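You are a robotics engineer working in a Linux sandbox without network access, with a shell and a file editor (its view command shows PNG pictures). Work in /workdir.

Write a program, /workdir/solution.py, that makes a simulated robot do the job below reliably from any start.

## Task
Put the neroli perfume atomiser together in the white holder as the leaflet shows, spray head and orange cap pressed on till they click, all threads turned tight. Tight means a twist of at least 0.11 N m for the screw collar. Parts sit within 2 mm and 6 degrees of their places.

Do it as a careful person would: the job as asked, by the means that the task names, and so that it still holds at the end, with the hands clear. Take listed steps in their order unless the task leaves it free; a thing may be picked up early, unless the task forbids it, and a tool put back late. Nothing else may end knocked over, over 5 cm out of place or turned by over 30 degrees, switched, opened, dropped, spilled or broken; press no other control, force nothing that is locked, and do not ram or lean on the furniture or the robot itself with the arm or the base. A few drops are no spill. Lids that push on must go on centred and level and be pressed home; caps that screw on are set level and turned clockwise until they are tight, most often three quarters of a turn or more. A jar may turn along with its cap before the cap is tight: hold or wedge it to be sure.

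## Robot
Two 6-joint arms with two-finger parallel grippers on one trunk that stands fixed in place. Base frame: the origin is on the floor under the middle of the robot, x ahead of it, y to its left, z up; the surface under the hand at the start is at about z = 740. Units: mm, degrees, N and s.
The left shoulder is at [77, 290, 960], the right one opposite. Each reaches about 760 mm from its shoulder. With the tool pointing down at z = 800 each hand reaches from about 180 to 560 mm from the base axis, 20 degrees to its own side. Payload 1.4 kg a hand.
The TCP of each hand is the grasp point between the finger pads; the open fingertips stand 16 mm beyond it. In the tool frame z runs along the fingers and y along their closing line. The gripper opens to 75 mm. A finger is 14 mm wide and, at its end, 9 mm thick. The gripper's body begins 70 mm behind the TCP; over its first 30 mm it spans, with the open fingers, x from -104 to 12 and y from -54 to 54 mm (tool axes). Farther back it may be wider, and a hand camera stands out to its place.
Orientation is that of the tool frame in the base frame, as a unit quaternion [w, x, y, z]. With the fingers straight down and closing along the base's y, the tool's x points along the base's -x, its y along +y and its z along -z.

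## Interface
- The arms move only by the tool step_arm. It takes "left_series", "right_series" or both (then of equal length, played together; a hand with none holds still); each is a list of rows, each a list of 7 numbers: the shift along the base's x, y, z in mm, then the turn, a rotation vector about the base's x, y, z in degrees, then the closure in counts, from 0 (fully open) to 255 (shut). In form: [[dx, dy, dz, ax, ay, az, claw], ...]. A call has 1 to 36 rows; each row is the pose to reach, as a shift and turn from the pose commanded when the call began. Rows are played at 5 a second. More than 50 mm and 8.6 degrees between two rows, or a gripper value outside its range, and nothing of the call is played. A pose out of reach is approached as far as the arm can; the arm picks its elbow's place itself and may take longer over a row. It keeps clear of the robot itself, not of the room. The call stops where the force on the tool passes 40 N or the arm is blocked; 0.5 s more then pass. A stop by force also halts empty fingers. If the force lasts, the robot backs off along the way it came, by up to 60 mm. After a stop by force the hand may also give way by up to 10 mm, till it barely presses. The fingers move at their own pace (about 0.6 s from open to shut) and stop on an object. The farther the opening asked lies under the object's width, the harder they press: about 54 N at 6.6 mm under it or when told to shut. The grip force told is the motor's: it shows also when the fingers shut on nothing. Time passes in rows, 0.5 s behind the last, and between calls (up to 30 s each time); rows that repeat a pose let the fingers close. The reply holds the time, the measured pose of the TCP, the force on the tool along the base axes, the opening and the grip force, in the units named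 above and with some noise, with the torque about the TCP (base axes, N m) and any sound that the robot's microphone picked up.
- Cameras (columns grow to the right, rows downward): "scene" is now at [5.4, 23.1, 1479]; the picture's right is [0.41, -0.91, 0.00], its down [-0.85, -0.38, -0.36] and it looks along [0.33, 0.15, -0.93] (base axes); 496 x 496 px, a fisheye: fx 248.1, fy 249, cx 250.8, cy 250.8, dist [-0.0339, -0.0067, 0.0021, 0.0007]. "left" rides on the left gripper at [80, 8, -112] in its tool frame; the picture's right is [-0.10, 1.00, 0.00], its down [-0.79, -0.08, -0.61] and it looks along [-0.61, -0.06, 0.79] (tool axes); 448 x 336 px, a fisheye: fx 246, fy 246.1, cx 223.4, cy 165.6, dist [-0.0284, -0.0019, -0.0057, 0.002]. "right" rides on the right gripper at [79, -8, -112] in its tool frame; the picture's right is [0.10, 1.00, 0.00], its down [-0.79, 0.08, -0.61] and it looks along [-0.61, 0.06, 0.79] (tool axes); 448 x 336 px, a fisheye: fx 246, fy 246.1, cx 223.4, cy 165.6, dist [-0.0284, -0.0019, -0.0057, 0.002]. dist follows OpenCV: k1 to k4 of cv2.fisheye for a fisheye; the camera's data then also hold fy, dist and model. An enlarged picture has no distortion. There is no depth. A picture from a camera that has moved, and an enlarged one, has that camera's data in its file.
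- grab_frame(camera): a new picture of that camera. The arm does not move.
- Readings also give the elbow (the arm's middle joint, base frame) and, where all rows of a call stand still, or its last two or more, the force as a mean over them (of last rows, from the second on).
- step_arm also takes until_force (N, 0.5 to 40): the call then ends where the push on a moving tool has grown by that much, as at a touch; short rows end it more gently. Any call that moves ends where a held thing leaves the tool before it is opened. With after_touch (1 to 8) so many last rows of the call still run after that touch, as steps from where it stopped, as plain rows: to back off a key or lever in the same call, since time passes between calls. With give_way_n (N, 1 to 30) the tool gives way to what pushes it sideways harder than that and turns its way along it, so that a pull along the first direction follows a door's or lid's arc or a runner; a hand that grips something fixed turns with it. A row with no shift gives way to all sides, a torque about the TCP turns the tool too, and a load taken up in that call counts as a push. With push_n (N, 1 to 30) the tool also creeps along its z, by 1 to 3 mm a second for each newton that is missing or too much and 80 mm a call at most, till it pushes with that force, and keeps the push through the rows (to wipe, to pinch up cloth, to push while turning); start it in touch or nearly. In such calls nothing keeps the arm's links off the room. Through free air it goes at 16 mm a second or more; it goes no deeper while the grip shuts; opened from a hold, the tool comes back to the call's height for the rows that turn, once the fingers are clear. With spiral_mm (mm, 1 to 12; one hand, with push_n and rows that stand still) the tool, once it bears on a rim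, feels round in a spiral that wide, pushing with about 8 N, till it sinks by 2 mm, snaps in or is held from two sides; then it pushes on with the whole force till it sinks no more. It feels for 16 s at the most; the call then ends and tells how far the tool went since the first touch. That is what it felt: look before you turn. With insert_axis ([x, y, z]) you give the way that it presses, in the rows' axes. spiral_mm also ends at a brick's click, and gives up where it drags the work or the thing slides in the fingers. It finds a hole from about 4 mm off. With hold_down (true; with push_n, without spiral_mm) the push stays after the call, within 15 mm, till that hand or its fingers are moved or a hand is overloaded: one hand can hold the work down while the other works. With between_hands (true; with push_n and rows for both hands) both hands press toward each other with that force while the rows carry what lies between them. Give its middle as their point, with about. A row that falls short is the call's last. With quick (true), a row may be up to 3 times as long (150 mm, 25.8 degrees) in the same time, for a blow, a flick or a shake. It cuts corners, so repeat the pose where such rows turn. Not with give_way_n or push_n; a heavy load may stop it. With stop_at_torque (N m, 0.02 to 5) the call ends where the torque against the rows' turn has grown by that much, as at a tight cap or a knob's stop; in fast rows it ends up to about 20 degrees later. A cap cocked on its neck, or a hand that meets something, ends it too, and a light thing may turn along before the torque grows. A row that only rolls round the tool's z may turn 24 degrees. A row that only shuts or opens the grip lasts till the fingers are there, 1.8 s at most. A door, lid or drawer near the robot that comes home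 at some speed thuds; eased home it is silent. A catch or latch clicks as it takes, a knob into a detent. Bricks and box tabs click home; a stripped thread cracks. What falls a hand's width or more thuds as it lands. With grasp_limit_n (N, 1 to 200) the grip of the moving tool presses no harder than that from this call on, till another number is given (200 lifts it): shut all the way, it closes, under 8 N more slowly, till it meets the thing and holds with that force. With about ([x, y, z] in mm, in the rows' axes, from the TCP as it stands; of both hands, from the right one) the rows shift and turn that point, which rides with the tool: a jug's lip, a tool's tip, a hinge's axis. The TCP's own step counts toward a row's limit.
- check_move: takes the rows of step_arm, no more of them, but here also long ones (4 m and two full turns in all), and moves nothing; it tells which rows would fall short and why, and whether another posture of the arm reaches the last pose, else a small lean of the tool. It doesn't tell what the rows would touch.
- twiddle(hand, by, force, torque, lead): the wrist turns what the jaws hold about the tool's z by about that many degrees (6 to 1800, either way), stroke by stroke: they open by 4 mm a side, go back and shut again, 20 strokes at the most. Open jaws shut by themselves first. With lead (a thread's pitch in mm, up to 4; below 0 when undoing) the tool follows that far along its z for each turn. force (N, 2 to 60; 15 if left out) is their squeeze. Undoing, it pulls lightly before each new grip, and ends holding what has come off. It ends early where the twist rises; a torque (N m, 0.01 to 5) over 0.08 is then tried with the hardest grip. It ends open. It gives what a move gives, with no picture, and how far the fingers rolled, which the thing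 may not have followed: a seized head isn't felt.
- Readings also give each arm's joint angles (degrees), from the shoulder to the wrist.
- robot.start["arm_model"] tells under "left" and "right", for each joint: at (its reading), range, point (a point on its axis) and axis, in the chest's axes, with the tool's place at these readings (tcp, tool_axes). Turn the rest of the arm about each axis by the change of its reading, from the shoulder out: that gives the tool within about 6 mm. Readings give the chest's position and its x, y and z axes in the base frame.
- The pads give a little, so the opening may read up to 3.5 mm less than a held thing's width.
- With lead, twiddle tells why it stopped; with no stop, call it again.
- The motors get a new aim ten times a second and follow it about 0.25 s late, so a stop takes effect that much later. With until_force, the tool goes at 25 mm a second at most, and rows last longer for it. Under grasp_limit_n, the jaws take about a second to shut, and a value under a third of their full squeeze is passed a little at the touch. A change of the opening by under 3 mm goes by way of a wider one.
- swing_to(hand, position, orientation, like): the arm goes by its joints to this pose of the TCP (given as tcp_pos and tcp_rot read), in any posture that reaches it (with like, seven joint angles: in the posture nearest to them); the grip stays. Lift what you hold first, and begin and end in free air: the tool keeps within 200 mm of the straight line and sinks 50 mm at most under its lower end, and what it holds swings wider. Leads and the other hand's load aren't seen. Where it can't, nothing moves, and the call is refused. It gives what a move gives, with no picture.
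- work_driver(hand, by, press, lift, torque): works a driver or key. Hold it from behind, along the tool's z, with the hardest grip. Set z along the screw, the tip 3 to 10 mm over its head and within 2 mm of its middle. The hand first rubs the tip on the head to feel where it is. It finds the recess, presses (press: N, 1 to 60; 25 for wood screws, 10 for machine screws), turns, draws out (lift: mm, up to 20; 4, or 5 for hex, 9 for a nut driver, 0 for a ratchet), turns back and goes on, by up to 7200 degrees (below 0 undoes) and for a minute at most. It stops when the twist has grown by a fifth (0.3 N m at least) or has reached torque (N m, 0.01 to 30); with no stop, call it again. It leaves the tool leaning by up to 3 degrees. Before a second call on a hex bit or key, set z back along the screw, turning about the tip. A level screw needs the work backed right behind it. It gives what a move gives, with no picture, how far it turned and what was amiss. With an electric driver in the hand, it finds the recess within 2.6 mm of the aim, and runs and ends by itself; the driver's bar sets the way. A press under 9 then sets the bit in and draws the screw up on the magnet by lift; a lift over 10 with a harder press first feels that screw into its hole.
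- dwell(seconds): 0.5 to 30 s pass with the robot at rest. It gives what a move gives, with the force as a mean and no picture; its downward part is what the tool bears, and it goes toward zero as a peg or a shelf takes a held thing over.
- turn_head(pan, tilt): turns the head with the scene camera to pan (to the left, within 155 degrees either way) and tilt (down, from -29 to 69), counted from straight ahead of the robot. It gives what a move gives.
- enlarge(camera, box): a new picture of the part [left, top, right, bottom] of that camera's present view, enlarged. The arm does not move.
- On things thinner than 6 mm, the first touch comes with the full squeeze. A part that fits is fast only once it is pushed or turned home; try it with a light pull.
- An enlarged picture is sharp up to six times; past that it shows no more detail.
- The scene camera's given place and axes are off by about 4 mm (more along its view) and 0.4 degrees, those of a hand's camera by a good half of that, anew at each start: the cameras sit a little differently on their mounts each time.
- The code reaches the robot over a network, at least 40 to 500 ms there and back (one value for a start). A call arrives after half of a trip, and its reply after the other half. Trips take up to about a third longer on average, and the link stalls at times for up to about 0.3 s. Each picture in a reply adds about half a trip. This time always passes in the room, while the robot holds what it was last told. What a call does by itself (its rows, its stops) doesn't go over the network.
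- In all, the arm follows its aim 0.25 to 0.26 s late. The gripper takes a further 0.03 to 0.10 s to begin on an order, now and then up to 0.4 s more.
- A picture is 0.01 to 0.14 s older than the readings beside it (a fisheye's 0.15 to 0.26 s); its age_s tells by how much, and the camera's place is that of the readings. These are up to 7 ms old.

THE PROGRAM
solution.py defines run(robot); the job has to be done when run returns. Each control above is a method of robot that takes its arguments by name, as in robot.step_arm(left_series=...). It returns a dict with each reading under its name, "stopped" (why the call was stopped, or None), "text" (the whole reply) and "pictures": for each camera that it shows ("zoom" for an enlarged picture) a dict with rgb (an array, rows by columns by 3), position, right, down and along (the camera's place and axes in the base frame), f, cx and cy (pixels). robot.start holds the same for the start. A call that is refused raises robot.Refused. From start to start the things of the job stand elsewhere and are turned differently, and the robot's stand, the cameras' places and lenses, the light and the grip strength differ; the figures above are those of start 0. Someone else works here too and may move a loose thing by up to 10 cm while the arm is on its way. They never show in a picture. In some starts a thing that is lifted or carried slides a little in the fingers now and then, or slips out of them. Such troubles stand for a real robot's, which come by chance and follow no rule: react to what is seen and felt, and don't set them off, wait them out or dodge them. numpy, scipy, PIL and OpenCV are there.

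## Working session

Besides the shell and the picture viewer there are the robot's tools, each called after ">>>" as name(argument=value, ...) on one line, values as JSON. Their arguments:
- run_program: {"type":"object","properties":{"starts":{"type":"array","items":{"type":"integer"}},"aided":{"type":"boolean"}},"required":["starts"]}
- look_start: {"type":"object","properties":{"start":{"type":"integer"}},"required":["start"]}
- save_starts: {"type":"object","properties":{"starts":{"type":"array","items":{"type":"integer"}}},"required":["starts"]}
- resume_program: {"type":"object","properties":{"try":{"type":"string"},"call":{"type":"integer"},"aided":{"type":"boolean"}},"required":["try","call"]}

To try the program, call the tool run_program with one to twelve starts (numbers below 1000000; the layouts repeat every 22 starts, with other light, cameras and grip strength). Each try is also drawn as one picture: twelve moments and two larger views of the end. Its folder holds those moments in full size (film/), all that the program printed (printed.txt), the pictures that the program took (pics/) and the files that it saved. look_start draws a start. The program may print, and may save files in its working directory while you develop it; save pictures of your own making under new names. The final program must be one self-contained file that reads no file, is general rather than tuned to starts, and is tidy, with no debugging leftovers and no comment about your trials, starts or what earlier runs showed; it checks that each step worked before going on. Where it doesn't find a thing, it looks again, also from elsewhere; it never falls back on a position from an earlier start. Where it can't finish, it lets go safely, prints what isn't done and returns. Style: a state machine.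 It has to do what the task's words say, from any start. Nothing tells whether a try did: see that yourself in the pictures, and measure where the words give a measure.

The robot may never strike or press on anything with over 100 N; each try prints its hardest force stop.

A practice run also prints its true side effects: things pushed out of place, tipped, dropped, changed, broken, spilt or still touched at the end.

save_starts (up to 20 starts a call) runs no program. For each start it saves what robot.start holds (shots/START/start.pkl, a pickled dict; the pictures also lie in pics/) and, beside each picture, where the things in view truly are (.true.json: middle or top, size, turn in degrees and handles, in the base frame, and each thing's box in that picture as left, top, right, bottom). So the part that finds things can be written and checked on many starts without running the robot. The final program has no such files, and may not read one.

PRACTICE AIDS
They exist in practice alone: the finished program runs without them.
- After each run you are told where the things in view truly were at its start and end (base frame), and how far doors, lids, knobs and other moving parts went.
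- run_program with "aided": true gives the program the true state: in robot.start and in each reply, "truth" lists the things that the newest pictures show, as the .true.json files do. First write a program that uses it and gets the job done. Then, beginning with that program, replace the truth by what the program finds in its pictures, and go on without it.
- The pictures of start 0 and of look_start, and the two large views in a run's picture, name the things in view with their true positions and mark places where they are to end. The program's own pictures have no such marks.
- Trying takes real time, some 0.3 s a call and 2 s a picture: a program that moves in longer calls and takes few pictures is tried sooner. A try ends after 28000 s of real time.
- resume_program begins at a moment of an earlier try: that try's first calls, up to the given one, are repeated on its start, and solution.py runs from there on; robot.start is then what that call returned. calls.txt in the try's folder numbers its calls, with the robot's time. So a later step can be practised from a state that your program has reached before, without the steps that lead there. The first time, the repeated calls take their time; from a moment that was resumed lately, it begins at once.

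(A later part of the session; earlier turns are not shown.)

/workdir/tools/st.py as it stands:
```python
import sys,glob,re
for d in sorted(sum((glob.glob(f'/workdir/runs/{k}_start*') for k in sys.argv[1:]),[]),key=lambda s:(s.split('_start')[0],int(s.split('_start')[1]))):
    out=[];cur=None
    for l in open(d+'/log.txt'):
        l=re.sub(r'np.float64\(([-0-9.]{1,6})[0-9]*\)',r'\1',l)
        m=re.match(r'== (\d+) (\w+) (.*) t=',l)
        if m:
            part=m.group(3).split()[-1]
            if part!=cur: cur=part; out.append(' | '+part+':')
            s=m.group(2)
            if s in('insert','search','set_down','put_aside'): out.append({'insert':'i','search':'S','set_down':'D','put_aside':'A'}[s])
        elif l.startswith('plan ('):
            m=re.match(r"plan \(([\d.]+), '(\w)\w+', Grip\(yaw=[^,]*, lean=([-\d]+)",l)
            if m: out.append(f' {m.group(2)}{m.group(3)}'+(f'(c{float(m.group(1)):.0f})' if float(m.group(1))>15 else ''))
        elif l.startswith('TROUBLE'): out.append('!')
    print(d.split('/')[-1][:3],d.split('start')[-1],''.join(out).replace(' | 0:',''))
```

>>> run_program(starts=[88,89,90,91,92,93,94,95,96,97], aided=true)

```text
start 88: the program ran to its end; ended at 583 s after 398 calls; force stops 0; side effects: none; picture: runs/024_start88/film.png
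truly, at the start (base frame, mm): neroli flask middle [563.0, 60.0, 780.0], turned 51.0 degrees; spray pump middle [434.0, 204.0, 797.0], turned -115.0 degrees; screw collar middle [414.0, 69.0, 748.0], turned -117.0 degrees; spray head middle [453.0, -268.0, 747.0], turned -108.0 degrees; perfume overcap middle [522.0, -202.0, 761.0], turned -14.0 degrees; pump holder middle [434.0, 204.0, 781.0], turned -115.0 degrees; red lipstick refill middle [436.0, 296.0, 779.0], turned -90.0 degrees; pink lipstick refill middle [484.0, 296.0, 779.0], turned -90.0 degrees; orange lipstick refill middle [436.0, 344.0, 779.0], turned -90.0 degrees; refill holder middle [460.0, 320.0, 754.0], turned -90.0 degrees; purple lipstick refill middle [484.0, 344.0, 779.0], turned -90.0 degrees; cream header sign middle [580.0, 290.0, 795.0], turned -90.0 degrees; slotted sign holder middle [580.0, 290.0, 749.0], turned -90.0 degrees
truly, at the end (base frame, mm): neroli flask middle [470.0, 25.0, 788.0], turned 88.0 degrees; spray pump middle [470.0, 25.0, 804.0], turned -150.0 degrees; screw collar middle [470.0, 25.0, 826.0], turned -139.0 degrees; spray head middle [464.0, -287.0, 747.0], turned -147.0 degrees; perfume overcap middle [522.0, -202.0, 761.0], turned -14.0 degrees; orange lipstick refill middle [436.0, 344.0, 779.0], turned -90.0 degrees; red lipstick refill middle [436.0, 296.0, 779.0], turned -90.0 degrees; purple lipstick refill middle [484.0, 344.0, 779.0], turned -90.0 degrees; refill holder middle [460.0, 320.0, 754.0], turned -90.0 degrees; pink lipstick refill middle [484.0, 296.0, 779.0], turned -90.0 degrees; pump holder middle [434.0, 204.0, 781.0], turned -115.0 degrees; black tester stand middle [470.0, 640.0, 753.0], turned -90.0 degrees; cream header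 sign middle [580.0, 290.0, 795.0], turned -90.0 degrees
DROP flask
49 grasp the flask slipped in the fingers
335 carry the spray head slipped in the fingers
394 plan 16 tries to reach the spray head failed
Not done: still to be fitted are the spray head, the orange cap.

start 89: the program ran to its end; ended at 903 s after 534 calls; force stops 0; side effects: none; picture: runs/024_start89/film.png
truly, at the start (base frame, mm): neroli flask middle [421.0, 184.0, 780.0], turned 72.0 degrees; spray pump middle [563.0, 44.0, 797.0], turned -65.0 degrees; screw collar middle [306.0, -123.0, 748.0], turned -130.0 degrees; spray head middle [391.0, 36.0, 747.0], turned -145.0 degrees; perfume overcap middle [553.0, -36.0, 761.0], turned 123.0 degrees; red lipstick refill middle [436.0, 296.0, 779.0], turned -90.0 degrees; pink lipstick refill middle [484.0, 296.0, 779.0], turned -90.0 degrees; orange lipstick refill middle [436.0, 344.0, 779.0], turned -90.0 degrees; refill holder middle [460.0, 320.0, 754.0], turned -90.0 degrees; pump holder middle [563.0, 44.0, 781.0], turned -65.0 degrees; cream header sign middle [580.0, 290.0, 795.0], turned -90.0 degrees; slotted sign holder middle [580.0, 290.0, 749.0], turned -90.0 degrees
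truly, at the end (base frame, mm): neroli flask middle [470.0, 25.0, 788.0], turned 89.0 degrees; screw collar middle [470.0, 25.0, 826.0], turned -105.0 degrees; spray head middle [470.0, 24.0, 849.0], turned -109.0 degrees; perfume overcap middle [470.0, 25.0, 842.0], turned 144.0 degrees; orange lipstick refill middle [436.0, 344.0, 779.0], turned -90.0 degrees; red lipstick refill middle [436.0, 296.0, 779.0], turned -90.0 degrees; refill holder middle [460.0, 320.0, 754.0], turned -90.0 degrees; black tester stand middle [470.0, 640.0, 753.0], turned -90.0 degrees; cream header sign middle [580.0, 290.0, 795.0], turned -90.0 degrees
DROP flask
57 carry the flask slipped in the fingers
157 grasp the fingers didn't close on the pump
DROP orange cap
453 grasp the orange cap slipped in the fingers
DROP orange cap
460 carry the orange cap slipped in the fingers
Done: the atomiser is put together.

start 90: the program ran to its end; ended at 493 s after 330 calls; force stops 0; side effects: none; picture: runs/024_start90/film.png
truly, at the start (base frame, mm): neroli flask middle [508.0, -250.0, 780.0], turned 170.0 degrees; spray pump middle [604.0, -110.0, 797.0], turned -77.0 degrees; screw collar middle [691.0, -45.0, 748.0], turned -154.0 degrees; spray head middle [429.0, -113.0, 747.0], turned 67.0 degrees; perfume overcap middle [393.0, -193.0, 761.0], turned -158.0 degrees; red lipstick refill middle [486.0, 146.0, 779.0], turned -90.0 degrees; orange lipstick refill middle [486.0, 194.0, 779.0], turned -90.0 degrees; pink lipstick refill middle [534.0, 146.0, 779.0], turned -90.0 degrees; refill holder middle [510.0, 170.0, 754.0], turned -90.0 degrees; purple lipstick refill middle [534.0, 194.0, 779.0], turned -90.0 degrees; pump holder middle [604.0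, -110.0, 781.0], turned -77.0 degrees; cream header sign middle [630.0, 140.0, 795.0], turned -90.0 degrees; slotted sign holder middle [630.0, 140.0, 749.0], turned -90.0 degrees
truly, at the end (base frame, mm): neroli flask middle [583.0, -117.0, 772.0], turned 78.0 degrees; spray pump middle [613.0, -111.0, 798.0], turned -74.0 degrees; screw collar middle [691.0, -45.0, 748.0], turned -154.0 degrees; spray head middle [429.0, -113.0, 747.0], turned 67.0 degrees; perfume overcap middle [393.0, -193.0, 761.0], turned -158.0 degrees; black tester stand middle [520.0, 490.0, 753.0], turned -90.0 degrees; orange lipstick refill middle [486.0, 194.0, 779.0], turned -90.0 degrees; red lipstick refill middle [486.0, 146.0, 779.0], turned -90.0 degrees
DROP flask
44 grasp the flask slipped in the fingers
DROP flask
51 carry the flask slipped in the fingers
145 approach what was taken for the flask is something else
196 approach what was taken for the flask is something else
221 approach what was taken for the flask is something else
325 plan no hand can take the flask where it is
Not done: still to be fitted are the flask, the pump, the collar, the spray head, the orange cap.

start 91: the program ran to its end; ended at 654 s after 402 calls; force stops 0; side effects: none; picture: runs/024_start91/film.png
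truly, at the start (base frame, mm): neroli flask middle [424.0, -215.0, 780.0], turned -147.0 degrees; spray pump middle [537.0, -181.0, 797.0], turned -96.0 degrees; screw collar middle [286.0, -346.0, 748.0], turned -56.0 degrees; spray head middle [573.0, -306.0, 747.0], turned -136.0 degrees; perfume overcap middle [516.0, -464.0, 761.0], turned 152.0 degrees; pump holder middle [537.0, -181.0, 781.0], turned -96.0 degrees; red lipstick refill middle [588.0, -99.0, 779.0], turned -135.0 degrees; orange lipstick refill middle [622.0, -65.0, 779.0], turned -135.0 degrees; pink lipstick refill middle [622.0, -133.0, 779.0], turned -135.0 degrees; refill holder middle [622.0, -99.0, 754.0], turned -135.0 degrees; purple lipstick refill middle [656.0, -99.0, 779.0], turned -135.0 degrees
truly, at the end (base frame, mm): neroli flask middle [421.0, -315.0, 788.0], turned -135.0 degrees; screw collar middle [421.0, -315.0, 826.0], turned 4.0 degrees; perfume overcap middle [421.0, -315.0, 842.0], turned 116.0 degrees; supply carton middle [198.0, -813.0, 785.0], turned -131.0 degrees
DROP flask
45 grasp the flask slipped in the fingers
DROP collar
189 insert the collar slipped in the fingers
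DROP orange cap
361 grasp the orange cap slipped in the fingers
Done: the atomiser is put together.

start 92: the program ran to its end; ended at 638 s after 481 calls; force stops 0; side effects: none; picture: runs/024_start92/film.png
truly, at the start (base frame, mm): neroli flask middle [347.0, 127.0, 780.0], turned 113.0 degrees; spray pump middle [468.0, 112.0, 797.0], turned -112.0 degrees; screw collar middle [509.0, -144.0, 748.0], turned 84.0 degrees; spray head middle [551.0, 7.0, 747.0], turned -147.0 degrees; perfume overcap middle [529.0, -45.0, 761.0], turned -160.0 degrees; pump holder middle [468.0, 112.0, 781.0], turned -112.0 degrees; red lipstick refill middle [436.0, 246.0, 779.0], turned -90.0 degrees; orange lipstick refill middle [436.0, 294.0, 779.0], turned -90.0 degrees; pink lipstick refill middle [484.0, 246.0, 779.0], turned -90.0 degrees; refill holder middle [460.0, 270.0, 754.0], turned -90.0 degrees; purple lipstick refill middle [484.0, 294.0, 779.0], turned -90.0 degrees; cream header sign middle [580.0, 240.0, 795.0], turned -90.0 degrees; slotted sign holder middle [580.0, 240.0, 749.0], turned -90.0 degrees
truly, at the end (base frame, mm): neroli flask middle [470.0, -25.0, 788.0], turned 90.0 degrees; spray pump middle [470.0, -25.0, 804.0], turned -115.0 degrees; screw collar middle [470.0, -25.0, 826.0], turned 96.0 degrees; perfume overcap middle [470.0, -25.0, 842.0], turned -125.0 degrees; orange lipstick refill middle [436.0, 294.0, 779.0], turned -90.0 degrees; purple lipstick refill middle [484.0, 294.0, 779.0], turned -90.0 degrees; refill holder middle [460.0, 270.0, 754.0], turned -90.0 degrees; black tester stand middle [470.0, 590.0, 753.0], turned -90.0 degrees; cream header sign middle [580.0, 240.0, 795.0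], turned -90.0 degrees
DROP flask
48 carry the flask slipped in the fingers
DROP orange cap
428 grasp the orange cap slipped in the fingers
Done: the atomiser is put together.

start 93: the program ran to its end; ended at 480 s after 301 calls; force stops 0; side effects: none; picture: runs/024_start93/film.png
truly, at the start (base frame, mm): neroli flask middle [452.0, -321.0, 780.0], turned 135.0 degrees; spray pump middle [559.0, -286.0, 797.0], turned -159.0 degrees; screw collar middle [324.0, -201.0, 748.0], turned -146.0 degrees; spray head middle [497.0, -406.0, 747.0], turned -167.0 degrees; perfume overcap middle [422.0, -438.0, 761.0], turned 30.0 degrees; red lipstick refill middle [553.0, -64.0, 779.0], turned -135.0 degrees; orange lipstick refill middle [587.0, -30.0, 779.0], turned -135.0 degrees; pink lipstick refill middle [587.0, -98.0, 779.0], turned -135.0 degrees; refill holder middle [587.0, -64.0, 754.0], turned -135.0 degrees; pump holder middle [559.0, -286.0, 781.0], turned -159.0 degrees; purple lipstick refill middle [621.0, -64.0, 779.0], turned -135.0 degrees; cream header sign middle [651.0, -170.0, 795.0], turned -135.0 degrees; leaflet middle [645.0, -503.0, 873.0], turned -128.0 degrees
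truly, at the end (base frame, mm): neroli flask middle [404.0, -298.0, 783.0], turned 44.0 degrees; spray pump middle [559.0, -286.0, 797.0], turned -159.0 degrees; screw collar middle [324.0, -201.0, 748.0], turned -146.0 degrees; spray head middle [497.0, -406.0, 747.0], turned -167.0 degrees; perfume overcap middle [422.0, -438.0, 761.0], turned 30.0 degrees; supply carton middle [163.0, -778.0, 785.0], turned -131.0 degrees
DROP flask
51 carry the flask slipped in the fingers
106 approach the flask isn't where it was seen
296 search 16 tries to search for the flask failed
Not done: still to be fitted are the flask, the pump, the collar, the spray head, the orange cap.

start 94: the program ran to its end; ended at 797 s after 500 calls; force stops 0; side effects: none; picture: runs/024_start94/film.png
truly, at the start (base frame, mm): neroli flask middle [454.0, -268.0, 780.0], turned -126.0 degrees; screw collar middle [417.0, -222.0, 748.0], turned -5.0 degrees; spray head middle [319.0, -222.0, 747.0], turned 121.0 degrees; perfume overcap middle [306.0, -455.0, 761.0], turned 60.0 degrees; pump holder middle [572.0, -272.0, 781.0], turned -146.0 degrees; red lipstick refill middle [624.0, -134.0, 779.0], turned -135.0 degrees; orange lipstick refill middle [658.0, -100.0, 779.0], turned -135.0 degrees; pink lipstick refill middle [658.0, -168.0, 779.0], turned -135.0 degrees; refill holder middle [658.0, -134.0, 754.0], turned -135.0 degrees
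truly, at the end (base frame, mm): neroli flask middle [456.0, -350.0, 788.0], turned -136.0 degrees; screw collar middle [456.0, -350.0, 826.0], turned -27.0 degrees; spray head middle [455.0, -350.0, 849.0], turned 61.0 degrees; perfume overcap middle [456.0, -350.0, 842.0], turned 90.0 degrees; supply carton middle [233.0, -849.0, 785.0], turned -131.0 degrees
DROP flask
49 grasp the flask slipped in the fingers
DROP flask
54 carry the flask slipped in the fingers
DROP orange cap
464 insert the orange cap slipped in the fingers
Done: the atomiser is put together.

start 95: the program ran to its end; ended at 488 s after 210 calls; force stops 0; side effects: none; picture: runs/024_start95/film.png
truly, at the start (base frame, mm): neroli flask middle [505.0, -353.0, 780.0], turned 6.0 degrees; screw collar middle [391.0, -218.0, 748.0], turned 80.0 degrees; spray head middle [294.0, -433.0, 747.0], turned 177.0 degrees; perfume overcap middle [387.0, -543.0, 761.0], turned -9.0 degrees; pump holder middle [547.0, -223.0, 781.0], turned -142.0 degrees; red lipstick refill middle [588.0, -99.0, 779.0], turned -135.0 degrees; leaflet middle [683.0, -514.0, 873.0], turned -125.0 degrees; orange lipstick refill middle [622.0, -65.0, 779.0], turned -135.0 degrees; supply carton middle [198.0, -813.0, 785.0], turned -131.0 degrees; pink lipstick refill middle [622.0, -133.0, 779.0], turned -135.0 degrees; refill holder middle [622.0, -99.0, 754.0], turned -135.0 degrees; purple lipstick refill middle [656.0, -99.0, 779.0], turned -135.0 degrees
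truly, at the end (base frame, mm): neroli flask middle [327.0, -321.0, 762.0], turned -107.0 degrees; spray pump middle [547.0, -223.0, 797.0], turned -142.0 degrees; screw collar middle [391.0, -218.0, 748.0], turned 80.0 degrees; spray head middle [294.0, -433.0, 747.0], turned 177.0 degrees; perfume overcap middle [387.0, -543.0, 761.0], turned -9.0 degrees; supply carton middle [198.0, -813.0, 785.0], turned -131.0 degrees
DROP flask
48 carry the flask slipped in the fingers
131 approach the flask isn't where it was seen
172 approach the flask isn't where it was seen
205 plan 16 tries to reach the flask failed
Not done: still to be fitted are the flask, the pump, the collar, the spray head, the orange cap.

start 96: the program ran to its end; ended at 581 s after 432 calls; force stops 0; side effects: none; picture: runs/024_start96/film.png
truly, at the start (base frame, mm): neroli flask middle [419.0, -185.0, 780.0], turned -133.0 degrees; screw collar middle [451.0, -433.0, 748.0], turned 5.0 degrees; spray head middle [392.0, -476.0, 747.0], turned 166.0 degrees; perfume overcap middle [371.0, -286.0, 761.0], turned -78.0 degrees; supply carton middle [198.0, -813.0, 785.0], turned -131.0 degrees; red lipstick refill middle [588.0, -99.0, 779.0], turned -135.0 degrees; orange lipstick refill middle [622.0, -65.0, 779.0], turned -135.0 degrees; pink lipstick refill middle [622.0, -133.0, 779.0], turned -135.0 degrees; refill holder middle [622.0, -99.0, 754.0], turned -135.0 degrees; pump holder middle [551.0, -310.0, 781.0], turned -144.0 degrees; purple lipstick refill middle [656.0, -99.0, 779.0], turned -135.0 degrees; supply carton middle [389.0, -891.0, 795.0], turned -141.0 degrees
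truly, at the end (base frame, mm): neroli flask middle [420.0, -315.0, 788.0], turned -135.0 degrees; screw collar middle [420.0, -315.0, 826.0], turned -38.0 degrees; spray head middle [420.0, -315.0, 849.0], turned -158.0 degrees; perfume overcap middle [420.0, -315.0, 842.0], turned -46.0 degrees; supply carton middle [198.0, -813.0, 785.0], turned -131.0 degrees
DROP flask
48 grasp the flask slipped in the fingers
DROP orange cap
395 grasp the orange cap slipped in the fingers
Done: the atomiser is put together.

start 97: the program ran to its end; ended at 444 s after 334 calls; force stops 0; side effects: none; picture: runs/024_start97/film.png
truly, at the start (base frame, mm): neroli flask middle [567.0, -279.0, 780.0], turned -76.0 degrees; screw collar middle [500.0, -425.0, 748.0], turned 45.0 degrees; spray head middle [332.0, -253.0, 747.0], turned -12.0 degrees; perfume overcap middle [416.0, -237.0, 761.0], turned 103.0 degrees; pump holder middle [507.0, -187.0, 781.0], turned -132.0 degrees; red lipstick refill middle [588.0, -99.0, 779.0], turned -135.0 degrees; orange lipstick refill middle [622.0, -65.0, 779.0], turned -135.0 degrees; pink lipstick refill middle [622.0, -133.0, 779.0], turned -135.0 degrees; refill holder middle [622.0, -99.0, 754.0], turned -135.0 degrees; purple lipstick refill middle [656.0, -99.0, 779.0], turned -135.0 degrees
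truly, at the end (base frame, mm): neroli flask middle [455.0, -366.0, 769.0], turned -150.0 degrees; spray pump middle [507.0, -187.0, 797.0], turned -132.0 degrees; screw collar middle [500.0, -425.0, 748.0], turned 45.0 degrees; spray head middle [332.0, -253.0, 747.0], turned -12.0 degrees; perfume overcap middle [416.0, -237.0, 761.0], turned 103.0 degrees; supply carton middle [198.0, -813.0, 785.0], turned -131.0 degrees
DROP flask
57 carry the flask slipped in the fingers
59 regain the flask slipped in the fingers
95 approach the flask isn't where it was seen
204 approach what was taken for the flask is something else
329 search 16 tries to search for the flask failed
Not done: still to be fitted are the flask, the pump, the collar, the spray head, the orange cap.
```

```bash
cd /workdir && tools/py tools/st.py 024; grep -h "^==" runs/024_start92/log.txt | tail -1; ls runs/024_start90/film | tr '\n' ' '; for s in 88 90 93 95 97; do grep -h "DROP" runs/024_start$s/log.txt; done; cat tools/tr.py; tools/py tools/tr.py 024_start88 "spray head"; for s in 90 93 95 97; do tools/py tools/tr.py 024_start$s "neroli flask"; done
```

```text
024 88  | flask: l35!i | pump: l29i | collar: l35iiii | head: r29! r29 r51(c19) r-26(c22) r51(c20) r8(c24) r51(c22) r-26(c22) r51(c19) r-26(c22) r51(c20) r-26(c22) r51(c20) r-26(c22) r51(c20) r-26(c22)!
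024 89  | flask: l22! l35i | pump: l35! l35i | collar: l22ii | head: l22i | cap: r35!! r35i
024 90  | flask: r29!!SSSSSS r51(c162)!SS r35(c155) r51(c164) r40(c166)!S r51(c162)!SSSSSSS l-33(c339)!
024 91  | flask: r15!i | pump: r22i | collar: r8i!i | head: r22i | cap: r22!i
024 92  | flask: r22! l22i | pump: l29ii | collar: r22ii | head: l29i | cap: r22!ii
024 93  | flask: r22!SSS r15!SSSSSSSSSSSSSS!
024 94  | flask: r22!!AD r0i | pump: r29iiiii | collar: r15i | head: r15i | cap: r15i! r15
024 95  | flask: r15! r45(c22) r45(c30)D r0(c24)! r-26(c28) r51(c23) r-26(c28) r51(c23) r-26(c28) r51(c23) r-26(c27)! r-26(c34) r51(c23) r-26(c33) r45(c23) r-26(c34)!
024 96  | flask: r15!i | pump: r29i | collar: r15i | head: r29iiiii | cap: r35(c21)!i
024 97  | flask: r35!!S r-33(c31) r8(c167)!SSSSSSS r51(c50)!SSSSSSSSS!
== 481 report 0 t=1114 rss=265 cpu=91
00_0s.png 01_17s.png 02_49s.png 03_67s.png 04_104s.png 05_124s.png 06_167s.png 07_211s.png 08_279s.png 09_343s.png 10_431s.png 11_493s.png DROP flask grasp [554.4  63.7 786.5]
DROP flask grasp [ 503.8 -254.6  792.1]
DROP flask carry [ 520.5 -129.9  842.5]
DROP flask carry [ 391.  -282.4  844.1]
DROP flask carry [ 424.4 -311.9  842.9]
DROP flask carry [ 420.  -318.9  865.9]
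# tr.py run name... : changes of true poses over a run
import sys,pickle,glob
d=glob.glob('/workdir/runs/'+sys.argv[1])[0]; f=open(d+'/rec.pkl','rb'); last={}
while True:
    try: r=pickle.load(f)
    except EOFError: break
    for t in r['r'].get('truth',[]) or []:
        if any(k in t['name'] for k in sys.argv[2:]):
            v=(*t['centre'],t['yaw'],t['tilt']); o=last.get(t['name'])
            if o is None or max(abs(a-b) for a,b in zip(v,o))>1.5: print(r['n'],r['tag'],t['name'],v); last[t['name']]=v
0 None spray head (453.0, -268.0, 747.0, -108.0, 0)
333 grasp spray head (454.0, -268.0, 757.0, -108.0, 0)
334 grasp spray head (452.0, -268.0, 760.0, -108.0, 0)
335 carry spray head (464.0, -287.0, 747.0, -147.0, 90)
0 None neroli flask (508.0, -250.0, 780.0, 170.0, 0)
42 grasp neroli flask (504.0, -250.0, 785.0, 171.0, 1)
43 grasp neroli flask (503.0, -250.0, 781.0, 170.0, 0)
44 grasp neroli flask (506.0, -251.0, 781.0, 170.0, 1)
45 regain neroli flask (507.0, -251.0, 783.0, 170.0, 1)
46 regain neroli flask (507.0, -251.0, 791.0, 170.0, 1)
47 regain neroli flask (508.0, -251.0, 812.0, 170.0, 1)
48 carry neroli flask (508.0, -251.0, 825.0, 170.0, 1)
49 carry neroli flask (515.0, -123.0, 825.0, 90.0, 0)
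50 carry neroli flask (583.0, -117.0, 772.0, 78.0, 113)
0 None neroli flask (452.0, -321.0, 780.0, 135.0, 0)
45 grasp neroli flask (447.0, -320.0, 782.0, 136.0, 1)
46 grasp neroli flask (450.0, -321.0, 791.0, 136.0, 0)
47 grasp neroli flask (451.0, -321.0, 794.0, 136.0, 0)
48 carry neroli flask (451.0, -321.0, 833.0, 136.0, 1)
49 carry neroli flask (385.0, -277.0, 836.0, 46.0, 0)
50 carry neroli flask (404.0, -298.0, 783.0, 44.0, 90)
0 None neroli flask (505.0, -353.0, 780.0, 6.0, 0)
43 grasp neroli flask (501.0, -352.0, 782.0, 6.0, 1)
44 grasp neroli flask (504.0, -352.0, 792.0, 6.0, 0)
45 carry neroli flask (504.0, -352.0, 830.0, 6.0, 0)
46 carry neroli flask (420.0, -313.0, 834.0, 45.0, 1)
47 carry neroli flask (430.0, -318.0, 810.0, 14.0, 10)
48 carry neroli flask (534.0, -382.0, 762.0, 156.0, 90)
92 grasp neroli flask (534.0, -382.0, 762.0, 127.0, 90)
94 grasp neroli flask (527.0, -381.0, 763.0, 173.0, 92)
95 grasp neroli flask (533.0, -382.0, 773.0, 153.0, 90)
96 set_down neroli flask (533.0, -382.0, 817.0, 152.0, 90)
97 set_down neroli flask (338.0, -262.0, 811.0, -38.0, 90)
98 set_down neroli flask (337.0, -260.0, 813.0, -22.0, 90)
99 set_down neroli flask (336.0, -260.0, 781.0, -21.0, 90)
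101 set_down neroli flask (335.0, -259.0, 775.0, 155.0, 90)
102 set_down neroli flask (334.0, -259.0, 768.0, 138.0, 90)
103 set_down neroli flask (334.0, -259.0, 762.0, 150.0, 90)
104 set_down neroli flask (335.0, -259.0, 762.0, 134.0, 90)
105 set_down neroli flask (335.0, -259.0, 762.0, -123.0, 90)
129 approach neroli flask (330.0, -294.0, 762.0, -122.0, 90)
130 approach neroli flask (327.0, -321.0, 762.0, -107.0, 90)
0 None neroli flask (567.0, -279.0, 780.0, -76.0, 0)
50 grasp neroli flask (562.0, -279.0, 781.0, -75.0, 1)
51 grasp neroli flask (565.0, -279.0, 789.0, -75.0, 1)
52 grasp neroli flask (566.0, -279.0, 792.0, -75.0, 0)
53 carry neroli flask (563.0, -279.0, 854.0, -75.0, 1)
54 carry neroli flask (425.0, -312.0, 859.0, -134.0, 1)
55 carry neroli flask (422.0, -313.0, 858.0, -134.0, 1)
56 carry neroli flask (428.0, -312.0, 807.0, -126.0, 28)
57 carry neroli flask (428.0, -312.0, 807.0, -131.0, 31)
58 regain neroli flask (429.0, -313.0, 806.0, -133.0, 34)
59 regain neroli flask (435.0, -331.0, 793.0, -152.0, 69)
60 regain neroli flask (455.0, -366.0, 769.0, -150.0, 120)
```

```bash
cd /workdir; wc -l src/*.py
```

```text
   111 src/a_geom.py
   258 src/b_vision.py
    86 src/c_arm.py
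   131 src/d_parts.py
   305 src/e_survey.py
   328 src/f_hand.py
   277 src/g_plan.py
   552 src/h_job.py
    10 src/i_run.py
  2058 total
```

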